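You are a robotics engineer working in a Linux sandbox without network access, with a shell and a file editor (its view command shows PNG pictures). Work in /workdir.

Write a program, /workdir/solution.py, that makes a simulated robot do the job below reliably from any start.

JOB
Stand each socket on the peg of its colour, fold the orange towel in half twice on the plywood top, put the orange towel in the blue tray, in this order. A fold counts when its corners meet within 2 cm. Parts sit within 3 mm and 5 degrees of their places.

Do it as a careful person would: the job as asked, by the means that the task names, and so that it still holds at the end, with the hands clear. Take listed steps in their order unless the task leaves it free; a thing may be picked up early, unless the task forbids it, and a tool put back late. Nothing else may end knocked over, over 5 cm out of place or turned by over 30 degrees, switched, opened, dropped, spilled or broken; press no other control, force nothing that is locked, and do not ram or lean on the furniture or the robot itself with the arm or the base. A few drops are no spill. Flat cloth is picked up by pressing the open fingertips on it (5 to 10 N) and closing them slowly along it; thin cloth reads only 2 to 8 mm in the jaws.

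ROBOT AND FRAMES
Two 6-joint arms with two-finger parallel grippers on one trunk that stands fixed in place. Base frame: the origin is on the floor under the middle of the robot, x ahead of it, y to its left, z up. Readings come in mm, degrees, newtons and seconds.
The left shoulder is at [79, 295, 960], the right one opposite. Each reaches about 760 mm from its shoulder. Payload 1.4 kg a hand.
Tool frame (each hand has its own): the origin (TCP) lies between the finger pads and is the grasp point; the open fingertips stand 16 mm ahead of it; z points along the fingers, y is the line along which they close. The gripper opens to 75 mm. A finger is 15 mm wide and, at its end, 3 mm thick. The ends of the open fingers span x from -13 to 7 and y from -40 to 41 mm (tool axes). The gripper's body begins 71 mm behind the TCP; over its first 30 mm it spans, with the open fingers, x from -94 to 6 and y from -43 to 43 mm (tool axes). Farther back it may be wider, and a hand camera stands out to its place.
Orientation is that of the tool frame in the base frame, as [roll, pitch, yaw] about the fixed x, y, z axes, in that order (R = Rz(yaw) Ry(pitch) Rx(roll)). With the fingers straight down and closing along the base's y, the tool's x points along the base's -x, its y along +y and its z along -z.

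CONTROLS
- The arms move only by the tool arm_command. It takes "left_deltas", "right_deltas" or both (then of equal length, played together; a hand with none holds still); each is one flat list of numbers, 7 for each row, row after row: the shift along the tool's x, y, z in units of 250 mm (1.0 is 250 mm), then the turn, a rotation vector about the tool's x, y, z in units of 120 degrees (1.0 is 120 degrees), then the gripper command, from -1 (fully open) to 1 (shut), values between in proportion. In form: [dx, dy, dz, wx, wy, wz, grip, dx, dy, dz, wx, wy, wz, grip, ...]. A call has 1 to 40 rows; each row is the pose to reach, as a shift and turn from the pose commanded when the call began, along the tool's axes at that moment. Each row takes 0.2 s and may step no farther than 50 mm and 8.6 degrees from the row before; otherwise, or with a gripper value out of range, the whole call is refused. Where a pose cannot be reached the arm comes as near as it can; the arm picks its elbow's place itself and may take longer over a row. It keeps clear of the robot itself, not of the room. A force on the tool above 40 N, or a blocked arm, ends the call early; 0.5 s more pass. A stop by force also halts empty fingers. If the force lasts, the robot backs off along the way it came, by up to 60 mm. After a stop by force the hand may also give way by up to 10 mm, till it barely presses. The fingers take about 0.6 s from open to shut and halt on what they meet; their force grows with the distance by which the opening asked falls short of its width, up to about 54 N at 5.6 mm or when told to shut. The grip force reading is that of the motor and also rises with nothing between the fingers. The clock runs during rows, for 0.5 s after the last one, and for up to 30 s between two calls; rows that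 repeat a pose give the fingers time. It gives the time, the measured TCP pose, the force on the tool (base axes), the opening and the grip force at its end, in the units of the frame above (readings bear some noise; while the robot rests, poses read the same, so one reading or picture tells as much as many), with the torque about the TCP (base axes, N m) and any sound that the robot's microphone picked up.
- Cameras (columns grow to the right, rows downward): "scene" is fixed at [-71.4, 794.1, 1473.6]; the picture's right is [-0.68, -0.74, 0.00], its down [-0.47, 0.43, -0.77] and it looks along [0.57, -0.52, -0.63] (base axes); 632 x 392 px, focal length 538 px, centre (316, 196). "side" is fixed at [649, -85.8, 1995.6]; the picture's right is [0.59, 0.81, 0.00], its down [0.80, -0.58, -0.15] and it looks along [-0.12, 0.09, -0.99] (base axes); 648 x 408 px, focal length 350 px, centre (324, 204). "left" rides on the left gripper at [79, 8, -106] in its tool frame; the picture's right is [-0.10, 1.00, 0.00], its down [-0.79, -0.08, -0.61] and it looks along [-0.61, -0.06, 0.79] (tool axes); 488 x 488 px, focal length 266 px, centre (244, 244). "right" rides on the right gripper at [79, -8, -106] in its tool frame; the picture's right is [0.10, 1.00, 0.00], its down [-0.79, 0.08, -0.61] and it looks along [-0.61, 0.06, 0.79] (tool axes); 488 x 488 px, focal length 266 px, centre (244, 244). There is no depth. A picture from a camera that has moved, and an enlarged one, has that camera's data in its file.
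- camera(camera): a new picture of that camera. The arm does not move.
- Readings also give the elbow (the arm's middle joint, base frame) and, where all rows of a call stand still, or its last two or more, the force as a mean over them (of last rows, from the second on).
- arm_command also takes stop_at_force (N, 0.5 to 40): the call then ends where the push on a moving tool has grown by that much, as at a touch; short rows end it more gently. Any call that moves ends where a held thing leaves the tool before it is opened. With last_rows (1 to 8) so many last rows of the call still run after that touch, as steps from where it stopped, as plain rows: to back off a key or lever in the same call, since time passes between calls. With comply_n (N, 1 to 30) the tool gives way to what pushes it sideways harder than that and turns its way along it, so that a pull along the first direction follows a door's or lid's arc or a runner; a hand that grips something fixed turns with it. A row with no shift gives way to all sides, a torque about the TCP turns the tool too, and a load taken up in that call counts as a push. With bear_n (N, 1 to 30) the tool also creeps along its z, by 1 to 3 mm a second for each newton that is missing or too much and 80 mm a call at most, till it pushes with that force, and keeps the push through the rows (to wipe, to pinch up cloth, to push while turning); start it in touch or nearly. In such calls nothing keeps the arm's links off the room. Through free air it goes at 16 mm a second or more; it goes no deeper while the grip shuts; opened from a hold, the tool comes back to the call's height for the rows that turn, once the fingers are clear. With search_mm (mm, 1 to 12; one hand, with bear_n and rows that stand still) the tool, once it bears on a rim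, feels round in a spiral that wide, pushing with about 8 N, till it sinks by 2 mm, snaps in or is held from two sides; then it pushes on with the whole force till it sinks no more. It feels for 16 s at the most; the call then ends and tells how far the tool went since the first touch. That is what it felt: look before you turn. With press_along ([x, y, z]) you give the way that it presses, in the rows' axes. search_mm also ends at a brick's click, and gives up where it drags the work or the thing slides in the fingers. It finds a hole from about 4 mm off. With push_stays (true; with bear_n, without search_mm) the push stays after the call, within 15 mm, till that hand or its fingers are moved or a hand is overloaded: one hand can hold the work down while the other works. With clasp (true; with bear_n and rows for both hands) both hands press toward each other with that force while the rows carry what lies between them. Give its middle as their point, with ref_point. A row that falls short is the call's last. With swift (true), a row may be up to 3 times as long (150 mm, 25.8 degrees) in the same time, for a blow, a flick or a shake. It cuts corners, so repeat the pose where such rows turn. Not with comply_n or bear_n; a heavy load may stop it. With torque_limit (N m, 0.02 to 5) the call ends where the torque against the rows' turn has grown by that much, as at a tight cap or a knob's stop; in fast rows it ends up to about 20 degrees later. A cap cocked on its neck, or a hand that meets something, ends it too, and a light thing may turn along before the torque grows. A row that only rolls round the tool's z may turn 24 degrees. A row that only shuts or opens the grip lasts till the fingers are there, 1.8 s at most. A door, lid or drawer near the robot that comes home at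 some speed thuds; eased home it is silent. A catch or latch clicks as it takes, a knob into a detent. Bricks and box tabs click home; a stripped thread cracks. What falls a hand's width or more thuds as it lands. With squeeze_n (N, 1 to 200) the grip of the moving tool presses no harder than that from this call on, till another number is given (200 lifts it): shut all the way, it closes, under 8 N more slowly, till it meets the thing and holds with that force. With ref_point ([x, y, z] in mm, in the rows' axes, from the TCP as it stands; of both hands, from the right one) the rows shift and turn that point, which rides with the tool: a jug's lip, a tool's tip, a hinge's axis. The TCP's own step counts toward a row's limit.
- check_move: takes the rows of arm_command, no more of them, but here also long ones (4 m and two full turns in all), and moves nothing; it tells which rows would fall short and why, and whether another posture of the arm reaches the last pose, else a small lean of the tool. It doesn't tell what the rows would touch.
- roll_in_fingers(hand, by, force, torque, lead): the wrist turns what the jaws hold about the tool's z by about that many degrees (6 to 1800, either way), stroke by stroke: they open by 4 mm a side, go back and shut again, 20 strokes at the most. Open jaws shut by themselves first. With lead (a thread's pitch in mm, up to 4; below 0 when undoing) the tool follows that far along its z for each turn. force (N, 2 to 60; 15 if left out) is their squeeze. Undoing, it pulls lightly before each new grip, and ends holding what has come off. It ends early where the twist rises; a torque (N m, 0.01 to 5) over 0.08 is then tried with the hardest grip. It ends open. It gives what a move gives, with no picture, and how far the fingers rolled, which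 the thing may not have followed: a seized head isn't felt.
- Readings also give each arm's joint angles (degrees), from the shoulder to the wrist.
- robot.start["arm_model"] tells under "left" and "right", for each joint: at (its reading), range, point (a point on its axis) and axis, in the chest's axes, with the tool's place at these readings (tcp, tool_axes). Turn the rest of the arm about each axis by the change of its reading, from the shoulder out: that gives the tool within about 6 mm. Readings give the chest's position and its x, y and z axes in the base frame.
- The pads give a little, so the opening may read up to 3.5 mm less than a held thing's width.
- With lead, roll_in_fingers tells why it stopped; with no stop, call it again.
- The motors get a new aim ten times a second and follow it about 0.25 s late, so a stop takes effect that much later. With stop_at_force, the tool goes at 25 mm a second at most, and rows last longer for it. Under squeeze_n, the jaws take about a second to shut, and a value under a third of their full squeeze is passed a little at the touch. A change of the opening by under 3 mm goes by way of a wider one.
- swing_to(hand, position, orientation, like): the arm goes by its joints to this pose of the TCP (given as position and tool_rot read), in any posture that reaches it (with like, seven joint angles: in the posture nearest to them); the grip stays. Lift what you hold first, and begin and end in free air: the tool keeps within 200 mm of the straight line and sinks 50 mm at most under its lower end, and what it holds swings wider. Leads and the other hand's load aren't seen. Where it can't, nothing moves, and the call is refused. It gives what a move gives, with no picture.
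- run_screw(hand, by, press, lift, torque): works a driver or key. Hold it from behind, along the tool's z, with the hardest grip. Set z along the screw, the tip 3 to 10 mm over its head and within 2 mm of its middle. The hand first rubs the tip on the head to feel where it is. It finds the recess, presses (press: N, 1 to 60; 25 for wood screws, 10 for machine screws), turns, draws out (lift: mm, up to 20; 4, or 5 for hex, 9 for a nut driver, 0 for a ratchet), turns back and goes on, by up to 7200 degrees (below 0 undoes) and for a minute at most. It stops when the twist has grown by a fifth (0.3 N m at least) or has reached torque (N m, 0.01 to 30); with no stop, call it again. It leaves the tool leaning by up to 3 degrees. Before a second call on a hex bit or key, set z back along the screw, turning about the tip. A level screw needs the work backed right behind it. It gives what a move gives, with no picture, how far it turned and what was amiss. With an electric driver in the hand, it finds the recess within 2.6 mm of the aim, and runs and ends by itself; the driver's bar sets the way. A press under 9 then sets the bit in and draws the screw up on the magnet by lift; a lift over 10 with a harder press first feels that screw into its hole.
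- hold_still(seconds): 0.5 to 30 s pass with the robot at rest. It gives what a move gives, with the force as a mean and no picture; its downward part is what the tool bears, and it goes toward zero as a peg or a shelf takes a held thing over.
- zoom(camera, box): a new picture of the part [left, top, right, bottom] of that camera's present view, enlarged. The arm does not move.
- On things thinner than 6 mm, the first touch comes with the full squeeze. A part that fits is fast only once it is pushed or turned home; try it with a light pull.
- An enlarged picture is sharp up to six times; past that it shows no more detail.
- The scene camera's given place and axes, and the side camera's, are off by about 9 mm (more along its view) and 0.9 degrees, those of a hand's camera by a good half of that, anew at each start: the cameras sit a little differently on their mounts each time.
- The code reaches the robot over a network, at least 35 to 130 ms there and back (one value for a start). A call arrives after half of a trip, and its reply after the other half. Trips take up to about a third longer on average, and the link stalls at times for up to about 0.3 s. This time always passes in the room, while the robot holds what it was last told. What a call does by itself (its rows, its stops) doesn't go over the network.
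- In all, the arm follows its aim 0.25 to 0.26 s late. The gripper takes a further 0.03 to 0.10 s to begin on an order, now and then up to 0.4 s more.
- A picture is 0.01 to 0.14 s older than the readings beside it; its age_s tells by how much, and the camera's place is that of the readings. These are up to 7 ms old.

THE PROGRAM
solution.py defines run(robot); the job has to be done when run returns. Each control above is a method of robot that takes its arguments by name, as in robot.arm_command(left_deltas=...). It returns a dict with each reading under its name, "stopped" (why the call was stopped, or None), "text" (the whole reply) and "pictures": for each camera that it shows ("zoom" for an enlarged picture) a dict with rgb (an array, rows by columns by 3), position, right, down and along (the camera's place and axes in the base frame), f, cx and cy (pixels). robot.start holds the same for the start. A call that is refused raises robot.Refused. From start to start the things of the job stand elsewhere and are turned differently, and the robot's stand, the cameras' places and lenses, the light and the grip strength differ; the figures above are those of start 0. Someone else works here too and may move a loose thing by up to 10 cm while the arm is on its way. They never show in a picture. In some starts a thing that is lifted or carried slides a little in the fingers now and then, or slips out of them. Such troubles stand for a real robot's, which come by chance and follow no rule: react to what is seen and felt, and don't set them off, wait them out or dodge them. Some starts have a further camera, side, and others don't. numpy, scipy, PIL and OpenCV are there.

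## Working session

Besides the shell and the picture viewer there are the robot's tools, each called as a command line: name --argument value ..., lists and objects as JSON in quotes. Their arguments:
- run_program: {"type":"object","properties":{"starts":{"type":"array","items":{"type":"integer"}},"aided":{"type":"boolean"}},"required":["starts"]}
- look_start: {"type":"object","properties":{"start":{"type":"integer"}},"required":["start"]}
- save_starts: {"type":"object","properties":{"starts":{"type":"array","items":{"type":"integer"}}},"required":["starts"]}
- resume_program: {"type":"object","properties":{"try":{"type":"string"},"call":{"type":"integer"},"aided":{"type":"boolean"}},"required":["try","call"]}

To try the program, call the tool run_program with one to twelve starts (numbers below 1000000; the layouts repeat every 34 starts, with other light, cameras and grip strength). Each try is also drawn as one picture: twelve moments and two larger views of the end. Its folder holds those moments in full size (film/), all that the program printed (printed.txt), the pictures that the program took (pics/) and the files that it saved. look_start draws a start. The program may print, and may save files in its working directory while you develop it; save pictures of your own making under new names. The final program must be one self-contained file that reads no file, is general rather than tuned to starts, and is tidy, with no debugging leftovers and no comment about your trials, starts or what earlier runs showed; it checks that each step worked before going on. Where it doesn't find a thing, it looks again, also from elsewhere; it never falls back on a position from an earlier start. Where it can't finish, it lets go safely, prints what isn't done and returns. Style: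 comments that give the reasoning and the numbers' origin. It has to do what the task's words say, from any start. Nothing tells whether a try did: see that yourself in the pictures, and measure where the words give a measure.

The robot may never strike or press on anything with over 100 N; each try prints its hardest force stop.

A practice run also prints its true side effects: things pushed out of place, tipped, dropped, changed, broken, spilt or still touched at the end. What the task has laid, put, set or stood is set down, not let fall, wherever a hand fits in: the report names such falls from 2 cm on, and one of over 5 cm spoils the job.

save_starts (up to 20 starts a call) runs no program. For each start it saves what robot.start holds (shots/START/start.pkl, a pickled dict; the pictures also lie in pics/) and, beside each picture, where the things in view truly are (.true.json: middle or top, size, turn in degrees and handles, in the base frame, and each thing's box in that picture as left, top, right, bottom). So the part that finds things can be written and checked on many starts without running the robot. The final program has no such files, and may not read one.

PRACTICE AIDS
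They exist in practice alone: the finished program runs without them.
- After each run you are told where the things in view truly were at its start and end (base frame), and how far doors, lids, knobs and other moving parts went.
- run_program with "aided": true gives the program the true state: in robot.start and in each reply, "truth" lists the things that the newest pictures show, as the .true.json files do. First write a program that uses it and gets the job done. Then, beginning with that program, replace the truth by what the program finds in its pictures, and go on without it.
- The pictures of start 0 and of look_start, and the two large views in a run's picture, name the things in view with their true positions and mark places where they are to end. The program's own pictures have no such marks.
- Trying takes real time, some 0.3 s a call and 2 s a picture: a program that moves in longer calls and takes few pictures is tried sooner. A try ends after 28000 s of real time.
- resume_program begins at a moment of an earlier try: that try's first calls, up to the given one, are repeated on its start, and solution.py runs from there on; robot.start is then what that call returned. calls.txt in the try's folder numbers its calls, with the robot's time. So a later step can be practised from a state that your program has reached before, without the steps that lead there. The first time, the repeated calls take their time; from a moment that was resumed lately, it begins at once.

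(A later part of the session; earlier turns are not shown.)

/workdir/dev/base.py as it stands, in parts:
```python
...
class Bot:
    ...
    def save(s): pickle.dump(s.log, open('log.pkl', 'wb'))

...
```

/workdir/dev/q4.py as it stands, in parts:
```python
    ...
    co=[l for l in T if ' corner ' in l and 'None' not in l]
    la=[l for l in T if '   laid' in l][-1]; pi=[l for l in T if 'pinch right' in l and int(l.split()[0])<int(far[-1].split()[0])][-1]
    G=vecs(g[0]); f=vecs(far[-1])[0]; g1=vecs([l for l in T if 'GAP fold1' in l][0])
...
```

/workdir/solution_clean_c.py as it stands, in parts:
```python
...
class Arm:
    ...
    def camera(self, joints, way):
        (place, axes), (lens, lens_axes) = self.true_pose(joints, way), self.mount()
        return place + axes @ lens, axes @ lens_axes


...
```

run_program --starts '[293,294,295,296,297,298,299,300,301,302,303]'

```text
start 293: the program ran to its end; ended at 420 s after 269 calls; force stops 0; side effects: none; picture: runs/042_start293/film.png
truly, at the start (base frame, mm): orange banded socket middle [457.0, 336.0, 754.0], turned -82.0 degrees; purple banded socket middle [360.0, 496.0, 754.0], turned 116.0 degrees; yellow banded socket middle [373.0, 261.0, 754.0], turned -10.0 degrees; green banded socket middle [429.0, 522.0, 754.0], turned 172.0 degrees; blue banded socket middle [376.0, 372.0, 754.0], turned 98.0 degrees; red banded socket middle [371.0, 314.0, 754.0], turned 92.0 degrees; white banded socket middle [534.0, 548.0, 754.0], turned 127.0 degrees; orange towel middle [530.0, 15.0, 736.0], its own corners [[350.0, 179.0, 736.0], [395.0, -188.0, 736.0], [710.0, -150.0, 736.0], [664.0, 217.0, 736.0]], 99% lying open; plywood top top [580.0, 30.0, 735.0], turned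 -90.0 degrees; blue tray top [579.0, -394.0, 739.0], turned -95.0 degrees; socket set leaflet middle [724.0, 439.0, 868.0], turned -92.0 degrees
truly, at the end (base frame, mm): orange banded socket middle [554.0, 479.0, 766.0], turned -66.0 degrees; purple banded socket middle [554.0, 445.0, 766.0], turned 98.0 degrees; yellow banded socket middle [555.0, 409.0, 766.0], turned 10.0 degrees; green banded socket middle [554.0, 372.0, 766.0], turned 150.0 degrees; blue banded socket middle [554.0, 335.0, 766.0], turned 89.0 degrees; red banded socket middle [554.0, 295.0, 766.0], turned 92.0 degrees; white banded socket middle [555.0, 252.0, 766.0], turned 94.0 degrees; orange towel middle [575.0, -397.0, 743.0], its own corners [[662.0, -312.0, 742.0], [667.0, -333.0, 742.0], [667.0, -335.0, 744.0], [666.0, -316.0, 740.0]], 27% lying open; plywood top top [580.0, 30.0, 735.0], turned -90.0 degrees; blue tray top [579.0, -394.0, 739.0], turned -95.0 degrees; blue tray middle [579.0, -394.0, 750.0], turned -95.0 degrees
The job is done.

start 294: the program ran to its end; ended at 462 s after 327 calls; force stops 0; side effects: none; picture: runs/042_start294/film.png
truly, at the start (base frame, mm): orange banded socket middle [360.0, 418.0, 754.0], turned -12.0 degrees; purple banded socket middle [283.0, 426.0, 754.0], turned -123.0 degrees; yellow banded socket middle [320.0, 167.0, 754.0], turned -56.0 degrees; green banded socket middle [367.0, 337.0, 754.0], turned 7.0 degrees; blue banded socket middle [351.0, 284.0, 754.0], turned -12.0 degrees; red banded socket middle [380.0, 140.0, 754.0], turned 143.0 degrees; white banded socket middle [397.0, 505.0, 754.0], turned -53.0 degrees; orange towel middle [480.0, -85.0, 736.0], its own corners [[300.0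, 79.0, 736.0], [345.0, -288.0, 736.0], [660.0, -250.0, 736.0], [614.0, 118.0, 736.0]], 99% lying open; plywood top top [530.0, -70.0, 735.0], turned -90.0 degrees; blue tray top [445.0, -459.0, 739.0], turned -101.0 degrees; socket set leaflet middle [665.0, 337.0, 868.0], turned -92.0 degrees
truly, at the end (base frame, mm): orange banded socket middle [504.0, 379.0, 766.0], turned -24.0 degrees; purple banded socket middle [503.0, 345.0, 766.0], turned -168.0 degrees; yellow banded socket middle [504.0, 309.0, 766.0], turned -32.0 degrees; green banded socket middle [504.0, 273.0, 766.0], turned -5.0 degrees; blue banded socket middle [504.0, 233.0, 766.0], turned 2.0 degrees; red banded socket middle [504.0, 193.0, 766.0], turned 163.0 degrees; white banded socket middle [503.0, 152.0, 766.0], turned -101.0 degrees; orange towel middle [446.0, -459.0, 743.0], its own corners [[533.0, -381.0, 741.0], [536.0, -381.0, 742.0], [534.0, -382.0, 747.0], [535.0, -385.0, 740.0]], 26% lying open; plywood top top [530.0, -70.0, 735.0], turned -90.0 degrees; blue tray top [445.0, -459.0, 739.0], turned -101.0 degrees; blue tray middle [445.0, -459.0, 750.0], turned -101.0 degrees; socket set leaflet middle [665.0, 337.0, 868.0], turned -92.0 degrees
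Setback: the purple socket is out of reach.
Setback: the yellow socket is out of reach.
Setback: the blue socket has slipped from the fingers.
Setback: the blue socket lies on its side.
The job is done.

start 295: the program ran to its end; ended at 402 s after 253 calls; force stops 0; side effects: none; picture: runs/042_start295/film.png
truly, at the start (base frame, mm): orange banded socket middle [321.0, 343.0, 754.0], turned 9.0 degrees; purple banded socket middle [307.0, 287.0, 754.0], turned 124.0 degrees; yellow banded socket middle [396.0, 384.0, 754.0], turned -16.0 degrees; green banded socket middle [351.0, 423.0, 754.0], turned 169.0 degrees; blue banded socket middle [328.0, 227.0, 754.0], turned 157.0 degrees; red banded socket middle [385.0, 302.0, 754.0], turned 92.0 degrees; white banded socket middle [485.0, 611.0, 754.0], turned 161.0 degrees; orange towel middle [480.0, 15.0, 736.0], its own corners [[300.0, 179.0, 736.0], [345.0, -188.0, 736.0], [660.0, -150.0, 736.0], [614.0, 217.0, 736.0]], 99% lying open; plywood top top [530.0, 30.0, 735.0], turned -90.0 degrees; blue tray top [512.0, -394.0, 739.0], turned -85.0 degrees; socket set leaflet middle [667.0, 441.0, 868.0], turned -91.0 degrees
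truly, at the end (base frame, mm): orange banded socket middle [504.0, 480.0, 766.0], turned 16.0 degrees; purple banded socket middle [505.0, 445.0, 766.0], turned 145.0 degrees; yellow banded socket middle [504.0, 409.0, 766.0], turned -16.0 degrees; green banded socket middle [504.0, 372.0, 766.0], turned 155.0 degrees; blue banded socket middle [504.0, 334.0, 766.0], turned 176.0 degrees; red banded socket middle [504.0, 295.0, 766.0], turned 91.0 degrees; white banded socket middle [504.0, 252.0, 766.0], turned 115.0 degrees; orange towel middle [504.0, -403.0, 743.0], its own corners [[571.0, -308.0, 741.0], [567.0, -303.0, 742.0], [566.0, -305.0, 744.0], [574.0, -311.0, 740.0]], 26% lying open; plywood top top [530.0, 30.0, 735.0], turned -90.0 degrees; blue tray top [512.0, -394.0, 739.0], turned -85.0 degrees; blue tray middle [512.0, -394.0, 750.0], turned -85.0 degrees; socket set leaflet middle [667.0, 441.0, 868.0], turned -91.0 degrees
The job is done.

start 296: the program ran to its end; ended at 410 s after 253 calls; force stops 0; side effects: none; picture: runs/042_start296/film.png
truly, at the start (base frame, mm): orange banded socket middle [402.0, 138.0, 754.0], turned 116.0 degrees; purple banded socket middle [471.0, 224.0, 754.0], turned 153.0 degrees; yellow banded socket middle [448.0, 375.0, 754.0], turned 123.0 degrees; green banded socket middle [477.0, 164.0, 754.0], turned 11.0 degrees; blue banded socket middle [358.0, 266.0, 754.0], turned 155.0 degrees; red banded socket middle [433.0, 313.0, 754.0], turned 51.0 degrees; white banded socket middle [447.0, 466.0, 754.0], turned 58.0 degrees; orange towel middle [530.0, -85.0, 736.0], its own corners [[350.0, 79.0, 736.0], [395.0, -288.0, 736.0], [710.0, -250.0, 736.0], [664.0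, 117.0, 736.0]], 99% lying open; plywood top top [580.0, -70.0, 735.0], turned -90.0 degrees; blue tray top [513.0, -465.0, 739.0], turned -76.0 degrees
truly, at the end (base frame, mm): orange banded socket middle [554.0, 379.0, 766.0], turned 152.0 degrees; purple banded socket middle [555.0, 344.0, 766.0], turned 169.0 degrees; yellow banded socket middle [554.0, 308.0, 766.0], turned 111.0 degrees; green banded socket middle [554.0, 273.0, 766.0], turned 26.0 degrees; blue banded socket middle [554.0, 235.0, 766.0], turned 164.0 degrees; red banded socket middle [554.0, 195.0, 766.0], turned 43.0 degrees; white banded socket middle [554.0, 152.0, 766.0], turned 19.0 degrees; orange towel middle [512.0, -465.0, 743.0], its own corners [[568.0, -361.0, 741.0], [567.0, -360.0, 743.0], [564.0, -361.0, 745.0], [571.0, -364.0, 740.0]], 26% lying open; plywood top top [580.0, -70.0, 735.0], turned -90.0 degrees; blue tray top [513.0, -465.0, 739.0], turned -76.0 degrees; blue tray middle [513.0, -465.0, 750.0], turned -76.0 degrees
The job is done.

start 297: the program ran to its end; ended at 476 s after 325 calls; force stops 0; side effects: none; picture: runs/042_start297/film.png
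truly, at the start (base frame, mm): orange banded socket middle [402.0, 518.0, 754.0], turned 111.0 degrees; purple banded socket middle [375.0, 378.0, 754.0], turned 75.0 degrees; yellow banded socket middle [303.0, 423.0, 754.0], turned 161.0 degrees; green banded socket middle [298.0, 259.0, 754.0], turned -71.0 degrees; blue banded socket middle [247.0, 471.0, 754.0], turned 93.0 degrees; red banded socket middle [350.0, 286.0, 754.0], turned -24.0 degrees; white banded socket middle [356.0, 444.0, 754.0], turned 65.0 degrees; orange towel middle [430.0, 15.0, 736.0], its own corners [[250.0, 179.0, 736.0], [295.0, -188.0, 736.0], [610.0, -150.0, 736.0], [564.0, 217.0, 736.0]], 99% lying open; plywood top top [480.0, 30.0, 735.0], turned -90.0 degrees; blue tray top [503.0, -333.0, 739.0], turned -96.0 degrees
truly, at the end (base frame, mm): orange banded socket middle [454.0, 480.0, 766.0], turned 103.0 degrees; purple banded socket middle [454.0, 445.0, 766.0], turned 83.0 degrees; yellow banded socket middle [453.0, 409.0, 766.0], turned 145.0 degrees; green banded socket middle [453.0, 372.0, 766.0], turned -57.0 degrees; blue banded socket middle [454.0, 333.0, 766.0], turned 38.0 degrees; red banded socket middle [454.0, 295.0, 766.0], turned -13.0 degrees; white banded socket middle [454.0, 253.0, 766.0], turned 29.0 degrees; orange towel middle [493.0, -335.0, 743.0], its own corners [[575.0, -253.0, 741.0], [576.0, -251.0, 743.0], [574.0, -252.0, 745.0], [576.0, -255.0, 740.0]], 26% lying open; plywood top top [480.0, 30.0, 735.0], turned -90.0 degrees; blue tray top [503.0, -333.0, 739.0], turned -96.0 degrees; blue tray middle [503.0, -333.0, 750.0], turned -96.0 degrees; socket set leaflet middle [634.0, 435.0, 868.0], turned -90.0 degrees
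Setback: the yellow socket has slipped from the fingers.
Setback: the yellow socket has slipped from the fingers.
Setback: the green socket has slipped from the fingers.
Setback: the green socket lies on its side.
The job is done.

start 298: the program ran to its end; ended at 420 s after 259 calls; force stops 0; side effects: none; picture: runs/042_start298/film.png
truly, at the start (base frame, mm): orange banded socket middle [466.0, 400.0, 754.0], turned 17.0 degrees; purple banded socket middle [465.0, 340.0, 754.0], turned -66.0 degrees; yellow banded socket middle [484.0, 136.0, 754.0], turned 27.0 degrees; green banded socket middle [464.0, 262.0, 754.0], turned -100.0 degrees; blue banded socket middle [395.0, 346.0, 754.0], turned -134.0 degrees; red banded socket middle [369.0, 239.0, 754.0], turned -68.0 degrees; white banded socket middle [419.0, 163.0, 754.0], turned 169.0 degrees; orange towel middle [530.0, -85.0, 736.0], its own corners [[350.0, 79.0, 736.0], [395.0, -288.0, 736.0], [710.0, -250.0, 736.0], [664.0, 117.0, 736.0]], 99% lying open; plywood top top [580.0, -70.0, 735.0], turned -90.0 degrees; blue tray top [597.0, -482.0, 739.0], turned -100.0 degrees
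truly, at the end (base frame, mm): orange banded socket middle [554.0, 379.0, 766.0], turned 11.0 degrees; purple banded socket middle [553.0, 344.0, 766.0], turned -66.0 degrees; yellow banded socket middle [554.0, 309.0, 766.0], turned 49.0 degrees; green banded socket middle [555.0, 272.0, 766.0], turned -97.0 degrees; blue banded socket middle [554.0, 234.0, 766.0], turned -151.0 degrees; red banded socket middle [554.0, 194.0, 766.0], turned -66.0 degrees; white banded socket middle [554.0, 152.0, 766.0], turned 170.0 degrees; orange towel middle [590.0, -488.0, 743.0], its own corners [[693.0, -421.0, 742.0], [692.0, -440.0, 742.0], [692.0, -444.0, 744.0], [692.0, -422.0, 740.0]], 27% lying open; plywood top top [580.0, -70.0, 735.0], turned -90.0 degrees; blue tray top [597.0, -482.0, 739.0], turned -100.0 degrees; blue tray middle [597.0, -482.0, 750.0], turned -100.0 degrees; socket set leaflet middle [693.0, 339.0, 868.0], turned -91.0 degrees
The job is done.

start 299: the program ran to its end; ended at 419 s after 268 calls; force stops 0; side effects: none; picture: runs/042_start299/film.png
truly, at the start (base frame, mm): orange banded socket middle [468.0, 282.0, 754.0], turned 112.0 degrees; purple banded socket middle [522.0, 275.0, 754.0], turned -173.0 degrees; yellow banded socket middle [428.0, 337.0, 754.0], turned -18.0 degrees; green banded socket middle [490.0, 374.0, 754.0], turned -42.0 degrees; blue banded socket middle [450.0, 111.0, 754.0], turned -122.0 degrees; red banded socket middle [494.0, 224.0, 754.0], turned -171.0 degrees; white banded socket middle [462.0, 170.0, 754.0], turned 84.0 degrees; orange towel middle [580.0, -85.0, 736.0], its own corners [[400.0, 79.0, 736.0], [445.0, -288.0, 736.0], [760.0, -250.0, 736.0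], [714.0, 118.0, 736.0]], 99% lying open; plywood top top [630.0, -70.0, 735.0], turned -90.0 degrees; blue tray top [556.0, -473.0, 739.0], turned -73.0 degrees
truly, at the end (base frame, mm): orange banded socket middle [604.0, 378.0, 766.0], turned 122.0 degrees; purple banded socket middle [605.0, 344.0, 766.0], turned -171.0 degrees; yellow banded socket middle [603.0, 309.0, 766.0], turned -23.0 degrees; green banded socket middle [604.0, 271.0, 766.0], turned -55.0 degrees; blue banded socket middle [604.0, 233.0, 766.0], turned -103.0 degrees; red banded socket middle [604.0, 195.0, 766.0], turned -169.0 degrees; white banded socket middle [603.0, 152.0, 766.0], turned 88.0 degrees; orange towel middle [556.0, -470.0, 743.0], its own corners [[603.0, -363.0, 741.0], [604.0, -362.0, 743.0], [603.0, -364.0, 745.0], [605.0, -366.0, 740.0]], 26% lying open; plywood top top [630.0, -70.0, 735.0], turned -90.0 degrees; blue tray top [556.0, -473.0, 739.0], turned -73.0 degrees; blue tray middle [556.0, -473.0, 750.0], turned -73.0 degrees
The job is done.

start 300: the program ran to its end; ended at 370 s after 242 calls; force stops 0; side effects: none; picture: runs/042_start300/film.png
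truly, at the start (base frame, mm): orange banded socket middle [432.0, 196.0, 754.0], turned -112.0 degrees; purple banded socket middle [391.0, 138.0, 754.0], turned -68.0 degrees; yellow banded socket middle [402.0, 242.0, 754.0], turned 148.0 degrees; green banded socket middle [479.0, 302.0, 754.0], turned 87.0 degrees; blue banded socket middle [423.0, 310.0, 754.0], turned -104.0 degrees; red banded socket middle [444.0, 125.0, 754.0], turned -11.0 degrees; white banded socket middle [368.0, 352.0, 754.0], turned -45.0 degrees; orange towel middle [530.0, -135.0, 736.0], its own corners [[350.0, 29.0, 736.0], [394.0, -338.0, 736.0], [710.0, -300.0, 736.0], [664.0, 67.0, 736.0]], 99% lying open; plywood top top [580.0, -120.0, 735.0], turned -90.0 degrees; blue tray top [536.0, -493.0, 739.0], turned -83.0 degrees
truly, at the end (base frame, mm): orange banded socket middle [554.0, 330.0, 766.0], turned -93.0 degrees; purple banded socket middle [555.0, 294.0, 766.0], turned -41.0 degrees; yellow banded socket middle [554.0, 260.0, 766.0], turned 154.0 degrees; green banded socket middle [554.0, 222.0, 766.0], turned 78.0 degrees; blue banded socket middle [555.0, 184.0, 766.0], turned -116.0 degrees; red banded socket middle [554.0, 145.0, 766.0], turned 4.0 degrees; white banded socket middle [554.0, 102.0, 766.0], turned -76.0 degrees; orange towel middle [535.0, -492.0, 743.0], its own corners [[598.0, -393.0, 742.0], [600.0, -393.0, 743.0], [599.0, -395.0, 745.0], [598.0, -396.0, 740.0]], 26% lying open; plywood top top [580.0, -120.0, 735.0], turned -90.0 degrees; blue tray top [536.0, -493.0, 739.0], turned -83.0 degrees; blue tray middle [536.0, -493.0, 750.0], turned -83.0 degrees
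The job is done.

start 301: the program ran to its end; ended at 396 s after 272 calls; force stops 0; side effects: none; picture: runs/042_start301/film.png
truly, at the start (base frame, mm): orange banded socket middle [321.0, 479.0, 754.0], turned -12.0 degrees; purple banded socket middle [266.0, 457.0, 754.0], turned 174.0 degrees; yellow banded socket middle [284.0, 237.0, 754.0], turned -36.0 degrees; green banded socket middle [417.0, 496.0, 754.0], turned 84.0 degrees; blue banded socket middle [259.0, 366.0, 754.0], turned -110.0 degrees; red banded socket middle [343.0, 184.0, 754.0], turned 171.0 degrees; white banded socket middle [278.0, 180.0, 754.0], turned -150.0 degrees; orange towel middle [430.0, -35.0, 736.0], its own corners [[250.0, 129.0, 736.0], [295.0, -238.0, 736.0], [610.0, -200.0, 736.0], [564.0, 168.0, 736.0]], 99% lying open; plywood top top [480.0, -20.0, 735.0], turned -90.0 degrees; blue tray top [504.0, -396.0, 739.0], turned -87.0 degrees; socket set leaflet middle [614.0, 394.0, 868.0], turned -91.0 degrees
truly, at the end (base frame, mm): orange banded socket middle [453.0, 429.0, 766.0], turned -27.0 degrees; purple banded socket middle [454.0, 396.0, 766.0], turned 129.0 degrees; yellow banded socket middle [454.0, 360.0, 766.0], turned -12.0 degrees; green banded socket middle [454.0, 323.0, 766.0], turned 59.0 degrees; blue banded socket middle [454.0, 285.0, 766.0], turned -132.0 degrees; red banded socket middle [454.0, 245.0, 766.0], turned -175.0 degrees; white banded socket middle [454.0, 202.0, 766.0], turned -135.0 degrees; orange towel middle [502.0, -395.0, 743.0], its own corners [[567.0, -299.0, 741.0], [569.0, -297.0, 742.0], [568.0, -299.0, 746.0], [571.0, -302.0, 740.0]], 26% lying open; plywood top top [480.0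, -20.0, 735.0], turned -90.0 degrees; blue tray top [504.0, -396.0, 739.0], turned -87.0 degrees; blue tray middle [504.0, -396.0, 750.0], turned -87.0 degrees; socket set leaflet middle [614.0, 394.0, 868.0], turned -91.0 degrees
The job is done.

start 302: the program ran to its end; ended at 410 s after 255 calls; force stops 0; side effects: none; picture: runs/042_start302/film.png
truly, at the start (base frame, mm): orange banded socket middle [518.0, 356.0, 754.0], turned 124.0 degrees; purple banded socket middle [478.0, 170.0, 754.0], turned -9.0 degrees; yellow banded socket middle [392.0, 391.0, 754.0], turned 153.0 degrees; green banded socket middle [468.0, 113.0, 754.0], turned 100.0 degrees; blue banded socket middle [544.0, 290.0, 754.0], turned -159.0 degrees; red banded socket middle [513.0, 500.0, 754.0], turned -94.0 degrees; white banded socket middle [475.0, 297.0, 754.0], turned -9.0 degrees; orange towel middle [580.0, -85.0, 736.0], its own corners [[400.0, 79.0, 736.0], [445.0, -288.0, 736.0], [760.0, -250.0, 736.0], [714.0, 117.0, 736.0]], 99% lying open; plywood top top [630.0, -70.0, 735.0], turned -90.0 degrees; blue tray top [672.0, -467.0, 739.0], turned -77.0 degrees; socket set leaflet middle [762.0, 333.0, 868.0], turned -91.0 degrees
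truly, at the end (base frame, mm): orange banded socket middle [604.0, 380.0, 766.0], turned 125.0 degrees; purple banded socket middle [604.0, 345.0, 766.0], turned 12.0 degrees; yellow banded socket middle [605.0, 309.0, 766.0], turned 140.0 degrees; green banded socket middle [604.0, 273.0, 766.0], turned 122.0 degrees; blue banded socket middle [605.0, 234.0, 766.0], turned -164.0 degrees; red banded socket middle [604.0, 195.0, 766.0], turned -126.0 degrees; white banded socket middle [604.0, 152.0, 766.0], turned -23.0 degrees; orange towel middle [650.0, -469.0, 743.0], its own corners [[712.0, -371.0, 741.0], [715.0, -369.0, 742.0], [714.0, -372.0, 744.0], [714.0, -374.0, 740.0]], 26% lying open; plywood top top [630.0, -70.0, 735.0], turned -90.0 degrees; blue tray top [672.0, -467.0, 739.0], turned -77.0 degrees
The job is done.

start 303: the program ran to its end; ended at 410 s after 265 calls; force stops 0; side effects: none; picture: runs/042_start303/film.png
truly, at the start (base frame, mm): orange banded socket middle [445.0, 84.0, 754.0], turned -158.0 degrees; purple banded socket middle [404.0, 274.0, 754.0], turned -34.0 degrees; yellow banded socket middle [453.0, 198.0, 754.0], turned -175.0 degrees; green banded socket middle [453.0, 311.0, 754.0], turned 16.0 degrees; blue banded socket middle [352.0, 329.0, 754.0], turned -91.0 degrees; red banded socket middle [459.0, 262.0, 754.0], turned 76.0 degrees; white banded socket middle [375.0, 172.0, 754.0], turned 19.0 degrees; orange towel middle [530.0, -135.0, 736.0], its own corners [[350.0, 29.0, 736.0], [394.0, -338.0, 736.0], [710.0, -300.0, 736.0], [664.0, 67.0, 736.0]], 99% lying open; plywood top top [580.0, -120.0, 735.0], turned -90.0 degrees; blue tray top [500.0, -510.0, 739.0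], turned -79.0 degrees
truly, at the end (base frame, mm): orange banded socket middle [553.0, 329.0, 766.0], turned -85.0 degrees; purple banded socket middle [554.0, 294.0, 766.0], turned -32.0 degrees; yellow banded socket middle [554.0, 258.0, 766.0], turned -165.0 degrees; green banded socket middle [553.0, 222.0, 766.0], turned -14.0 degrees; blue banded socket middle [554.0, 183.0, 766.0], turned -128.0 degrees; red banded socket middle [554.0, 143.0, 766.0], turned 64.0 degrees; white banded socket middle [553.0, 103.0, 766.0], turned 17.0 degrees; orange towel middle [504.0, -510.0, 743.0], its own corners [[563.0, -411.0, 741.0], [565.0, -409.0, 743.0], [565.0, -411.0, 746.0], [565.0, -411.0, 740.0]], 26% lying open; plywood top top [580.0, -120.0, 735.0], turned -90.0 degrees; blue tray top [500.0, -510.0, 739.0], turned -79.0 degrees; blue tray middle [500.0, -510.0, 750.0], turned -79.0 degrees
The job is done.
```

```bash
cd /workdir; python - <<'E'
from PIL import Image, ImageDraw
import glob
rows=[]
for r in ('042_start293','042_start298'):
    L=[l.split() for l in open(f'runs/{r}/calls.txt')]
    t=0;s=''
    for n,tt,_,k,*rest in L:
        d=float(tt)-t;t=float(tt)
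        if int(n)>len(L)-62: s+= f"{n}:{d:.1f} " if k=='arm_command' else k[0].upper()+' '
    print(r,s)
    fs=[f for f in sorted(glob.glob(f'runs/{r}/pics/*right.png'))][-15:]
    print([f[-13:-10] for f in fs]); rows.append(fs)
W=8; Sz=230
im=Image.new('RGB',(W*Sz,4*Sz))
for j,fs in enumerate(rows):
  for k,f in enumerate(fs):
    p=Image.open(f).crop((60,0,428,368)).resize((Sz,Sz)); ImageDraw.Draw(p).text((3,3),f[14:17]+' '+f[-13:-10],fill=(255,255,0))
    im.paste(p,((k%W)*Sz,(2*j+k//W)*Sz))
im.save('view/miss042.png')
E
```

```text
042_start293 208:1.2 209:4.0 210:1.8 211:2.0 C 213:4.0 C 215:2.8 216:1.2 217:1.8 218:2.3 219:2.0 C 221:6.3 C 223:4.5 C 225:1.0 C 227:1.6 C 229:2.2 C 231:5.4 C H C 235:4.6 236:1.4 237:1.4 238:1.4 239:1.1 240:2.5 241:3.1 242:1.0 243:1.6 244:2.0 245:4.4 C 247:4.5 248:1.4 249:1.4 250:1.4 251:1.1 252:2.5 253:3.0 254:1.0 255:4.4 256:7.1 257:3.1 258:1.2 259:2.2 260:2.4 C 262:2.2 C 264:2.2 C 266:0.9 C 268:1.0 269:4.6 
['236', '245', '247', '254', '258', '260', '262', '264', '266', '268', '282', '298', '300', '302', '305']
042_start298 198:2.8 C 200:3.3 201:1.4 202:1.5 203:1.2 204:4.1 205:1.8 206:1.9 C 208:3.9 C 210:2.8 211:1.2 212:2.1 213:2.2 214:2.3 C 216:4.7 C 218:4.0 C 220:1.3 C 222:4.9 C 224:3.9 225:1.4 226:1.4 227:1.5 228:1.2 229:2.4 230:3.6 231:1.0 232:1.6 233:2.0 234:3.9 C 236:3.9 237:1.6 238:1.5 239:1.4 240:1.6 241:1.3 242:2.4 243:8.8 244:1.0 245:3.9 246:6.9 247:3.1 248:1.4 249:2.5 250:2.3 C 252:1.4 C 254:2.1 C 256:1.9 C 258:1.1 259:4.2 
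['210', '221', '229', '231', '240', '242', '249', '253', '255', '257', '270', '288', '291', '293', '295']
```

View /workdir/view/miss042.png

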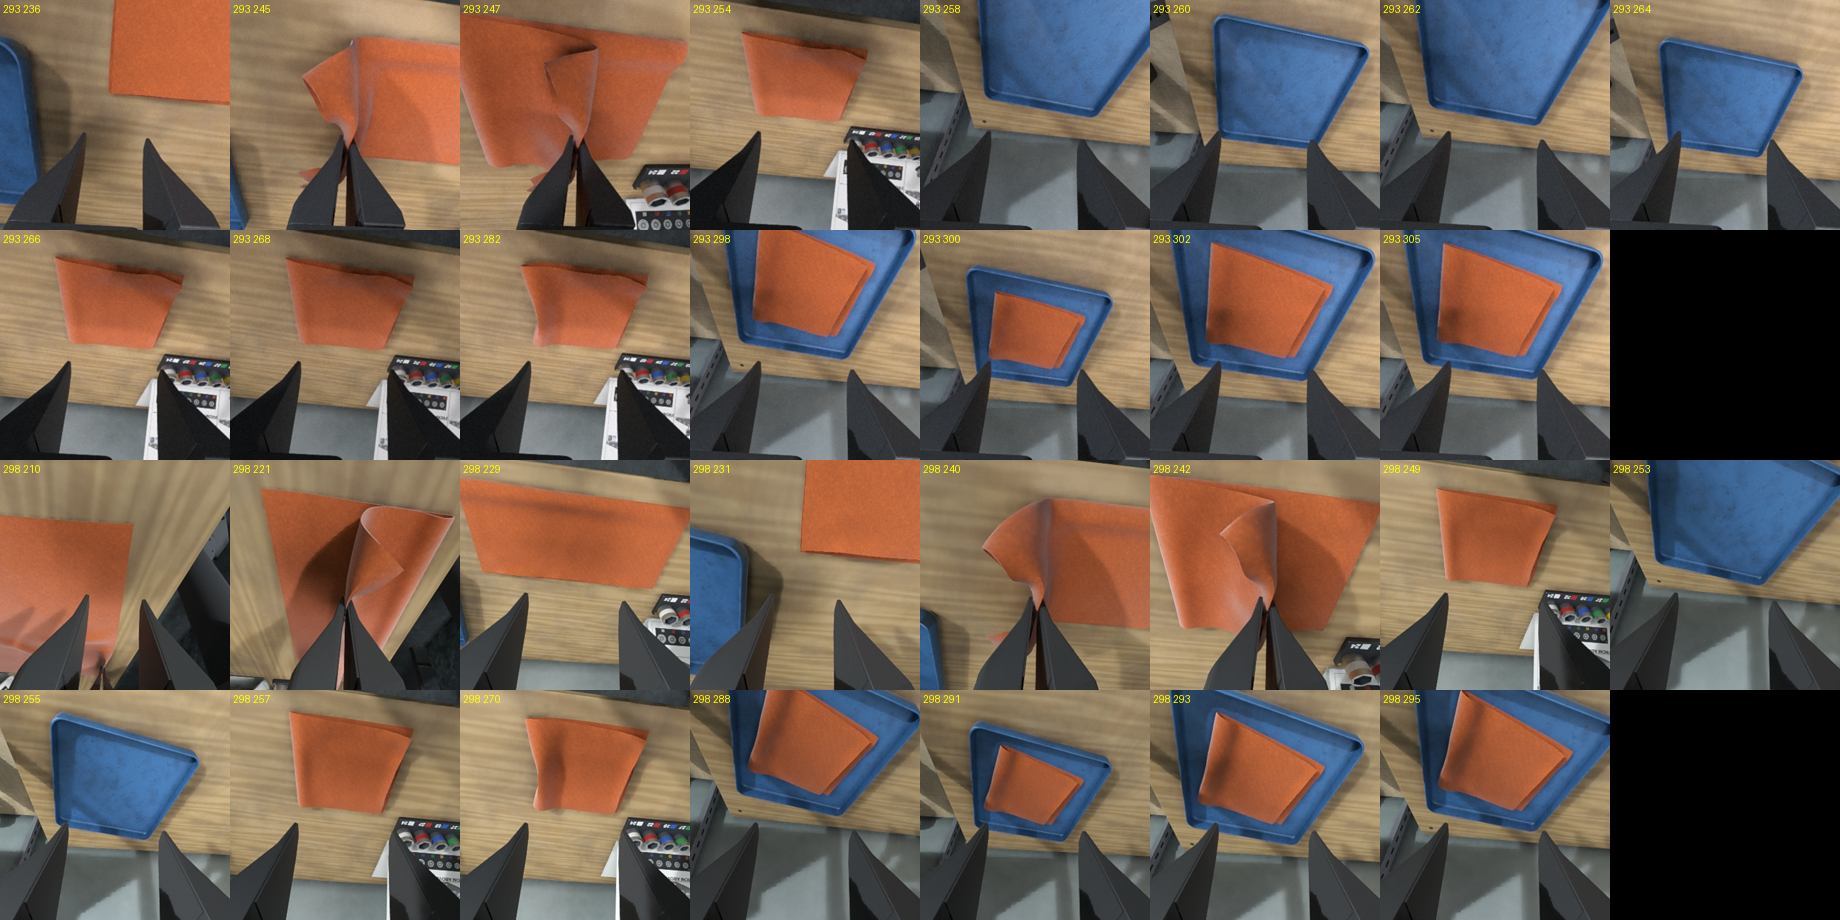

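```bash
cd /workdir; cat > solution.py <<'E'
def run(robot):
    s = robot.start
    print(s.get("stopped"), [s.get("right_"+k) for k in ("gripper_width","position","tool_rot","ft_force","joint angles")])
    robot.camera(camera="right")
E
grep -h -A3 "room" runs/02[345]_*/out.txt | grep -E "scoop0|pinch" | awk '{printf "%s ", $0; if(NR%2==0) print ""}' | sed -E 's/ +/ /g' | cut -c1-130 | head -40
```

```text
250 scoop0 64 [ 0.6 64.1] [-1.5 -0.2 -0.2] [1.3 0.3 4.1] 233 scoop0 64 [-0.1 64.1] [-0.2 0.6 1.4] [ 1.5 -0.8 4. ] 
266 scoop0 64 [ 0.7 63.9] [-0.5 0.6 0. ] [-1.7 0.1 4. ] 236 scoop0 64 [-0. 64.] [-1.4 1.3 -1. ] [ 0. -0.1 3.4] 
270 scoop0 64 [ 0.4 63.8] [-2.9 0.3 -0.5] [ 1.8 -0.9 3. ] 237 scoop0 64 [-0.3 64. ] [ 1.2 -0.3 0.1] [ 1.8 -0.1 3.3] 
241 scoop0 64 [-0.3 64.2] [-1.2 1.9 -0.3] [-0.7 -0.9 3.1] 226 scoop0 64 [-0. 64.] [-0.8 0.9 -0.5] [ 1. -0.5 3.8] 
223 scoop0 64 [-0.7 64.4] [0.2 0.3 0.9] [0.1 1.1 2.7] 253 scoop0 64 [ 0.2 64.3] [-0.7 1.7 0.3] [1.2 0. 2.6] 
273 scoop0 64 [ 0.4 64.1] [-1.5 1.2 0.9] [-0.5 0.6 3. ] 352 scoop0 64 [ 0.4 63.7] [-3.2 -0.1 -1.8] [2.8 1.2 2.7] 
233 scoop0 64 [ 0.2 63.8] [-1.6 1.5 -0. ] [-1.2 0.4 3.6] 371 scoop0 64 [-0.3 64. ] [0.1 0.4 0.4] [0.7 0.8 2.4] 
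222 scoop0 64 [ 0.2 63.6] [-2. 1.4 -0.2] [-0.3 -0.5 3.8] 248 scoop0 64 [ 0.3 63.8] [-1.8 0.4 -1.8] [ 0.1 -0.7 3.1] 
226 scoop0 64 [-0.3 64. ] [ 1.5 2. -0.6] [ 1.5 -0.3 3.6] 247 scoop0 64 [ 0.5 64. ] [-0.7 -1. 0. ] [0.3 0.3 3.1] 
221 scoop0 64 [ 0.3 63.9] [-0.9 -0.2 -1.2] [ 0. -0.3 3.3] 229 scoop0 64 [ 0.1 64.1] [-0.3 0.1 1.2] [-0.3 0. 3.8] 
232 scoop0 64 [ 0.3 64.1] [-0.8 1.9 0.6] [ 0.8 -0.8 3.5] 319 scoop0 64 [ 0.8 64. ] [-2.7 1.6 0.8] [ 0.6 -1.3 4.7] 
243 scoop0 64 [-0. 64.3] [-2.8 1.3 1.5] [-0.4 -0.5 4.9] 226 scoop0 64 [ 0.4 64.1] [-1.6 1.1 0.7] [ 2.9 -1.8 3.3] 
223 scoop0 64 [ 0.4 64.1] [-2.1 1.6 1.6] [ 1.3 -0.5 4.3] 300 scoop0 64 [ 0.1 64.1] [ 0.1 -0. 1. ] [0.5 1. 3.4] 
240 scoop0 64 [-0.1 64.2] [-0.2 -0.4 -1.9] [-0.3 -1.4 5.6] 259 scoop0 64 [ 0.6 63.7] [-3.5 0.9 -1.9] [2.4 0. 2.2] 
238 scoop0 64 [ 0.2 64. ] [-2.2 0.2 -2.9] [ 0.6 -1.5 4.8] 252 scoop0 64 [ 0.3 64.1] [-1.8 1.7 0.9] [-0.6 -0.9 3.1] 
236 scoop0 64 [-0.3 63.9] [ 2.5 -0. -1.5] [-2. 0.1 3.8] 255 scoop0 64 [-0.1 64. ] [-0.5 0.3 -1.3] [ 1.5 -0.9 2.7] 
268 scoop0 64 [ 0.3 64.2] [-2.9 1.6 -1. ] [0.2 1.6 3.1] 231 scoop0 64 [-0.4 63.9] [-0.5 -0.5 0.2] [-0.7 -0.1 4.3] 
244 scoop0 64 [-0.4 63.8] [-0.3 1.3 -0.6] [0.8 0. 2.5] 222 scoop0 64 [ 0.1 63.9] [-0.7 0.8 1.4] [ 1.1 -0.4 3.1] 
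```

resume_program --try "042_start293" --call 242

```text
start 293: the program ran to its end; ended at 364 s after 1 calls; force stops 0; side effects: shop towel is still touched; picture: runs/043_start293/film.png
truly, at the start (base frame, mm): orange banded socket middle [457.0, 336.0, 754.0], turned -82.0 degrees; purple banded socket middle [360.0, 496.0, 754.0], turned 116.0 degrees; yellow banded socket middle [373.0, 261.0, 754.0], turned -10.0 degrees; green banded socket middle [429.0, 522.0, 754.0], turned 172.0 degrees; blue banded socket middle [376.0, 372.0, 754.0], turned 98.0 degrees; red banded socket middle [371.0, 314.0, 754.0], turned 92.0 degrees; white banded socket middle [534.0, 548.0, 754.0], turned 127.0 degrees; orange towel middle [530.0, 15.0, 736.0], its own corners [[350.0, 179.0, 736.0], [395.0, -188.0, 736.0], [710.0, -150.0, 736.0], [664.0, 217.0, 736.0]], 99% lying open; plywood top top [580.0, 30.0, 735.0], turned -90.0 degrees; blue tray top [579.0, -394.0, 739.0], turned -95.0 degrees; socket set leaflet middle [724.0, 439.0, 868.0], turned -92.0 degrees
truly, at the end (base frame, mm): orange banded socket middle [554.0, 479.0, 766.0], turned -66.0 degrees; purple banded socket middle [554.0, 445.0, 766.0], turned 98.0 degrees; yellow banded socket middle [555.0, 409.0, 766.0], turned 10.0 degrees; green banded socket middle [554.0, 372.0, 766.0], turned 150.0 degrees; blue banded socket middle [554.0, 335.0, 766.0], turned 89.0 degrees; red banded socket middle [554.0, 295.0, 766.0], turned 92.0 degrees; white banded socket middle [555.0, 252.0, 766.0], turned 94.0 degrees; orange towel middle [427.0, 122.0, 741.0], its own corners [[498.0, 213.0, 737.0], [500.0, 213.0, 739.0], [502.0, 208.0, 741.0], [504.0, 209.0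, 736.0]], 24% lying open; plywood top top [580.0, 30.0, 735.0], turned -90.0 degrees; blue tray top [579.0, -394.0, 739.0], turned -95.0 degrees
None [2.0, [418.1, 39.8, 782.6], [113.2, 3.3, 178.6], [-0.2, 0.2, 0.4], [25.2, 55.9, 0.0, 103.4, -27.0, 35.7, 50.0]]
```

resume_program --try "042_start293" --call 254

```text
start 293: the program ran to its end; ended at 389 s after 1 calls; force stops 0; side effects: shop towel is still touched; picture: runs/044_start293/film.png
truly, at the start (base frame, mm): orange banded socket middle [457.0, 336.0, 754.0], turned -82.0 degrees; purple banded socket middle [360.0, 496.0, 754.0], turned 116.0 degrees; yellow banded socket middle [373.0, 261.0, 754.0], turned -10.0 degrees; green banded socket middle [429.0, 522.0, 754.0], turned 172.0 degrees; blue banded socket middle [376.0, 372.0, 754.0], turned 98.0 degrees; red banded socket middle [371.0, 314.0, 754.0], turned 92.0 degrees; white banded socket middle [534.0, 548.0, 754.0], turned 127.0 degrees; orange towel middle [530.0, 15.0, 736.0], its own corners [[350.0, 179.0, 736.0], [395.0, -188.0, 736.0], [710.0, -150.0, 736.0], [664.0, 217.0, 736.0]], 99% lying open; plywood top top [580.0, 30.0, 735.0], turned -90.0 degrees; blue tray top [579.0, -394.0, 739.0], turned -95.0 degrees; socket set leaflet middle [724.0, 439.0, 868.0], turned -92.0 degrees
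truly, at the end (base frame, mm): orange banded socket middle [554.0, 479.0, 766.0], turned -66.0 degrees; purple banded socket middle [554.0, 445.0, 766.0], turned 98.0 degrees; yellow banded socket middle [555.0, 409.0, 766.0], turned 10.0 degrees; green banded socket middle [554.0, 372.0, 766.0], turned 150.0 degrees; blue banded socket middle [554.0, 335.0, 766.0], turned 89.0 degrees; red banded socket middle [554.0, 295.0, 766.0], turned 92.0 degrees; white banded socket middle [555.0, 252.0, 766.0], turned 94.0 degrees; orange towel middle [427.0, 123.0, 742.0], its own corners [[498.0, 213.0, 737.0], [499.0, 213.0, 739.0], [502.0, 208.0, 741.0], [504.0, 209.0, 736.0]], 24% lying open; plywood top top [580.0, 30.0, 735.0], turned -90.0 degrees; blue tray top [579.0, -394.0, 739.0], turned -95.0 degrees
None [3.3, [428.7, 53.5, 780.4], [113.0, 3.5, -178.7], [-0.7, -0.3, 0.9], [26.0, 59.1, 0.0, 95.7, -21.1, 34.3, 47.8]]
```

```bash
cd /workdir; for f in runs/02[345]_*/out.txt runs/030*/out.txt; do grep -A12 " room" $f | grep -E "scoop1|pinch right|   w " | sed -E 's/^[0-9]+ +//; s/ +/ /g; s/pinch right/W/; s/scoop1//' | tr '\n' ' ' | sed -E 's/(W [0-9.]+) \[[^]]*\]/\1/g'; echo "${f:5:12}"; done | cut -c1-150; python - <<'E'
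from PIL import Image
import glob
fs=[sorted(glob.glob(f'runs/{r}_start293/pics/*right.png'))[-1] for r in('043','044')]+['runs/042_start293/pics/268_right.png','runs/042_start293/pics/282_right.png']
im=Image.new('RGB',(4*400,400))
for k,f in enumerate(fs): im.paste(Image.open(f).resize((400,400)),(k*400,0))
im.save('view/scoop293.png')
E
```

```text
 [-0.7 36.2 0.5] [ 1. -1.8 2.7] W 4.2 w 3.9 023_start199
 [ 2.1 36.7 2.7] [ 0.2 -0.2 0.3] W 3.2 w 3.2 023_start200
 [ 1.4 37.5 1.5] [ 2.8 -2.1 -1.5] W 3.1 w 3.1 023_start201
 [-1.7 37.4 -0.7] [-1.4 -1. 1.6] W 5.9 w 5.5 023_start202
 [ 0.3 34.7 0.1] [-2.2 -3.4 4.3] W 4.2 w 3.9 023_start203
 [ 2.4 34. 0.4] [-1.4 -1.6 2.6] W 3.9 w 3.6 023_start204
 [ 4.4 35.5 0.7] [-2.6 -1.8 2.4] W 3.4 w 3.4 023_start205
 [ 3.1 35.4 0.4] [-3.5 -2.5 2.8] W 6.1 w 3.1 023_start206
 [-0.3 36.8 2.2] [-1.7 -1.4 2.8] W 3.3 w 3.0 023_start207
 [ 2.2 36.6 1.6] [-2.4 -1. 1.5] W 3.4 w 3.1 023_start208
023_start209
 [-1.7 37.3 1.3] [ 1.1 -1.3 1.5] W 3.8 w 3.8 023_start226
 [-1.1 34.5 -1.4] [-1.1 -0.8 1.2] W 3.8 w 3.8 024_start209
 [-1.9 34.5 0.3] [ 1.1 -1.4 0.5] W 6.1 w 4.1 024_start210
 [ 1.4 34.6 1.1] [ 2.9 -2.3 -1. ] W 4.0 w 4.0 024_start211
 [ 0.6 33.6 0.2] [-1.6 -1.8 2.9] W 6.8 w 4.0 024_start212
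 [ 2.3 35.1 -1.1] [-1.4 -4.2 4.2] W 5.9 w 5.3 024_start213
 [ 1. 38.8 0.1] [ 1.1 -0.7 0.3] W 4.2 w 4.0 024_start214
 [-1.3 34. 0.2] [-3.5 -3.3 4.4] W 3.8 w 3.6 024_start215
 [-1.6 35.8 -1. ] [-1.9 -1.4 2.3] W 6.2 w 5.6 024_start216
 [-0.4 36.3 1.6] [ 1.6 -0.4 -1.5] W 3.8 w 3.6 024_start217
 [ 3.4 37.3 1.1] [-2.6 -1.2 2. ] W 7.0 w 4.5 024_start218
 [-1. 37.5 1.4] [-1.3 -1.4 1.7] W 5.5 w 5.2 024_start219
 [ 2.1 34.9 2. ] [-1.8 -2.9 3.7] W 3.9 w 3.5 024_start220
 [-0.4 33. 1.1] [ 3.1 -2.6 -1.3] W 6.5 w 5.8 025_start211
 [ 0.4 38.4 3.6] [-1.9 -1.3 3.1] W 3.9 w 3.8 025_start221
 [ 3.6 34.7 1.8] [-2.7 -1.2 1.9] W 6.2 w 5.5 025_start222
 [ 2.8 36.7 -0.7] [ 0. -2.2 0.7] W 5.6 w 5.0 025_start223
 [-5.7 35.7 -1.8] [-3.2 -3.3 4.5] W 4.1 w 3.8 025_start224
 [ 0.6 35.1 -1.6] [-1.7 -1.3 2.8] W 3.6 w 3.6 025_start225
 [-2. 37.3 1.7] [-1.7 -2.1 2.1] W 6.0 w 5.5 025_start227
 [ 6.4 33.5 -0.9] [-0.7 -0.8 1.6] W 4.1 w 3.7 025_start228
 [ 0.8 35.4 -0.4] [-1.5 -1.4 2.8] W 2.4  [-5.2 35.9 -0.2] [-1.5 -0.9 2.4] W 3.2 w 3.2 025_start229
 [ 1.7 34.7 0.9] [-1.8 -0.4 1.9] W 6.6 w 3.8 025_start230
 [ 2. 37.3 0.8] [ 2.6 -1.1 -1.7] W 6.7 w 5.9 025_start231
 [-0.1 34.3 2.5] [ 3.2 -2.8 -1.1] W 4.1 w 3.8 025_start232
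 [-4. 32.4 0.3] [ 1.4 -1.1 -0.5] W 3.8 w 3.8 030_start253
```

View /workdir/view/scoop293.png

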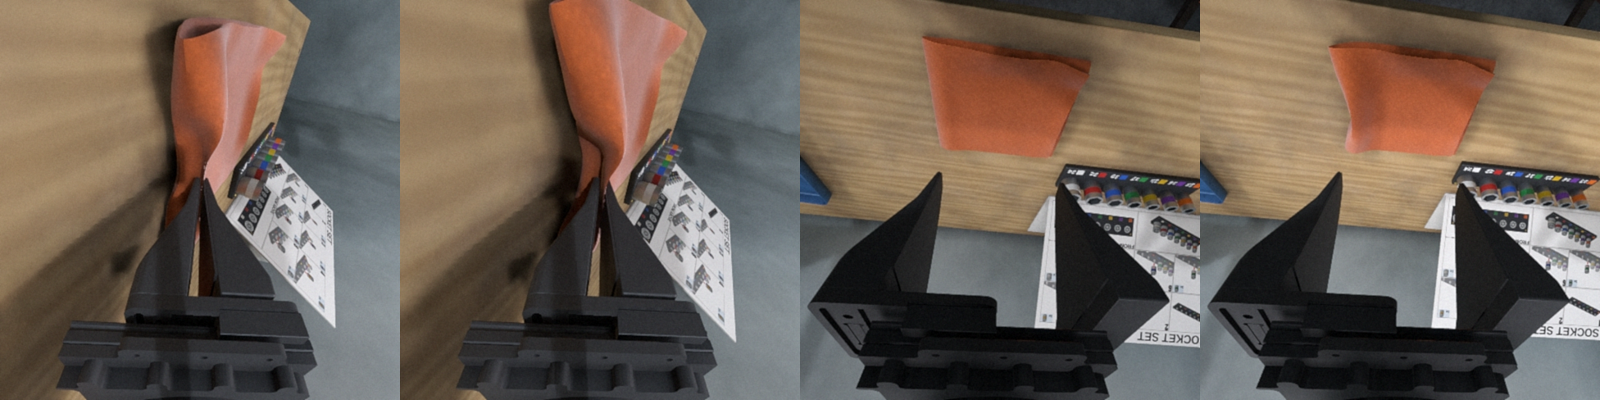

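```bash
cd /workdir; ls dev | tr '\n' ' '; grep -l "arm_model" dev/*.py; grep -l scoop dev/*.py; for f in $(grep -l "to_tray\|scoop" dev/e*.py | tail -2); do echo "== $f"; cut -c1-250 $f | head -30; done; cat runs/042_start293/pics/268_right.json; for r in 028 029 041 042; do for d in runs/${r}_*; do python - $d <<'E'
import sys
L=[l.split() for l in open(sys.argv[1]+'/calls.txt')]
s=''.join('a' if l[3]=='arm_command' else 'C' for l in L if l[3]!='hold_still')
import re
g=[len(x) for x in re.findall('a{6,}',s[-60:])]
print(sys.argv[1][-3:],g[-2:],end='; ')
E
done; done
```

```text
_res.py ba.pkl ba.py ba2.py ba3.py bands.pkl base.py c1.py c2.py c3.py c4.py c5.py c6.py c7.py c8.py c9.py cal.pkl dbg.py e1.py e10.py e11.py e12.py e13.py e14.py e15.py e16.py e17.py e18.py e2.py e3.py e4.py e5.py e6.py e7.py e8.py e9.py ed.py f1.py final.sh g.pkl k1.py k2.py k3.py k4.py k5.py k6.py lf.py lib.py mc.py mk.sh mkres.py mock.py mockall.sh mont.py offs.pkl p2.py q1.py q2.py q3.py q4.py r1.py s1.py s2.py s3.py s4.py s5.py sh.py su.py summ.py t1.py t2.py t3.py t4.py t5.py t6.py t7.py t8.py tile.py u1.py u2.py u3.py u4.py u5.py unused.py v1.py v2.py vis.py w1.py w2.py w3.py wrist.py x1.py x2.py x3.py x4.py y1.py y2.py y3.py dev/base.py
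dev/e13.py
== dev/e14.py
STARTS=[98,99,100,101,102,103,104,105,106,107,108,109]
P4=((0,3),(1,3),(2,3))
def pat(t,corner,ahead,left):
    if not VAR['pat']: return
    rig,arm=t.rig,t.rig.right; a,b,secs=VAR['pat']
    tip=at_height(corner-a*ahead-b*left,TABLE+4); axes=hand_axes(bearing(ahead),0); arm.grip=grip_for(8)
    t.glide({arm:(tip,axes)},left,[(0,70)],30)
    touch_down(rig,arm,tip,axes,8); rig.press(arm,5); arm.read(rig.robot.hold_still(seconds=secs)); rig.look(arm,tip,2)
    t.glide({arm:(tip_of(arm),axes)},left,[(0,70)],12); gaps('pat',P4)
def run(robot):
    global VAR
    rig=Rig(spy(robot)); quiet()
    k=[s%34 for s in STARTS].index(layout())
    VAR=dict(in1=(45,55)[k%2],lean1=10,low1=(8,5)[k//6],low2=(13,9)[k//3%2],tilt2=[(3.3,2,4,1),(2.3,3.5,1,4)][k//2%2],n2=(7,12)[k%2],in2=(75,90)[k//6],lift=25,
      pat=[None,(8,8,.5),(8,22,.5)][k%3],gap=(1,2.5)[k//2%2],slide=34,tilt3=(58,48)[k%2],tilt4=(30,0)[k//3%2]); print(k,VAR)
    try:
        rig.rest(*rig.arms)
        towel=find_roughly(rig,rig.left,cloth_mask,TOWEL_AREA,'towel')
        rail=calibrate_on_rail(rig,rig.left,towel)
        try: Sockets(rig,rig.left,rail).run()
        except Exception:
            import traceback; print(traceback.format_exc())
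        rig.rest(rig.left)
        towel=find_roughly(rig,rig.right,cloth_mask,TOWEL_AREA,'towel')
        calibrate_on_towel(rig,rig.right,towel)
        t=Towel(rig,towel); t.to_tray(t.second_fold(t.first_fold()))
    except Exception:
        import traceback; print(traceback.format_exc())
    finally: dump()
== dev/e15.py
STARTS=[110,111,112,113,114,115,116,117,118,119,121,132]
def run(robot):
    global VAR
    rig=Rig(spy(robot)); quiet()
    k=([s%34 for s in STARTS]+[layout()]).index(layout())%12
    VAR=dict(tilt2=[(3.5,2.3,4,1),(4.3,3,2,1)][k%2],n2=(7,4.5)[k//2%2],in2=(82,92)[k//6],open2=50,lift=[(60,85,100),(50,110,115),(55,65,75)][k%3],
      gap=(-1,-3)[k//2%2],slide=32,tilt3=(60,64)[k%2]); print(k,VAR)
    try:
        rig.rest(*rig.arms)
        towel=find_roughly(rig,rig.left,cloth_mask,TOWEL_AREA,'towel')
        rail=calibrate_on_rail(rig,rig.left,towel)
        try: Sockets(rig,rig.left,rail).run()
        except Exception:
            import traceback; print(traceback.format_exc())
        rig.rest(rig.left)
        towel=find_roughly(rig,rig.right,cloth_mask,TOWEL_AREA,'towel')
        calibrate_on_towel(rig,rig.right,towel)
        t=Towel(rig,towel); t.to_tray(t.second_fold(t.first_fold()))
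    except Exception:
        import traceback; print(traceback.format_exc())
    finally: dump()
{"position": [215.2, 116.5, 1018.9], "right": [-0.0633, 0.9959, 0.0637], "down": [0.4996, -0.0236, 0.8659], "along": [0.864, 0.0867, -0.496], "f": 266.1, "cx": 244.0, "cy": 244.0, "age_s": 0.02}233 [7, 14]; 234 [8, 14]; 235 [7, 16]; 236 [7, 14]; 237 [7, 14]; 238 [7, 15]; 239 [7, 15]; 240 [7, 14]; 241 [8, 14]; 242 [7, 14]; 243 [8, 14]; 244 [7, 16]; 245 [11, 14]; 246 [7, 15]; 247 [7, 15]; 248 [7, 14]; 249 [7, 14]; 250 [7, 14]; 251 [7, 14]; 252 [7, 14]; 253 [7, 14]; 254 [7, 14]; 255 [7, 14]; 256 [7, 14]; 281 [7, 14]; 282 [7, 14]; 283 [7, 14]; 284 [8, 14]; 285 [7, 14]; 286 [8, 14]; 287 [9, 15]; 288 [7, 14]; 289 [7, 14]; 290 [7, 14]; 291 [7, 14]; 292 [7, 14]; 293 [11, 14]; 294 [7, 14]; 295 [7, 14]; 296 [7, 14]; 297 [7, 15]; 298 [11, 15]; 299 [8, 15]; 300 [7, 15]; 301 [7, 14]; 302 [7, 14]; 303 [7, 15]; 
```

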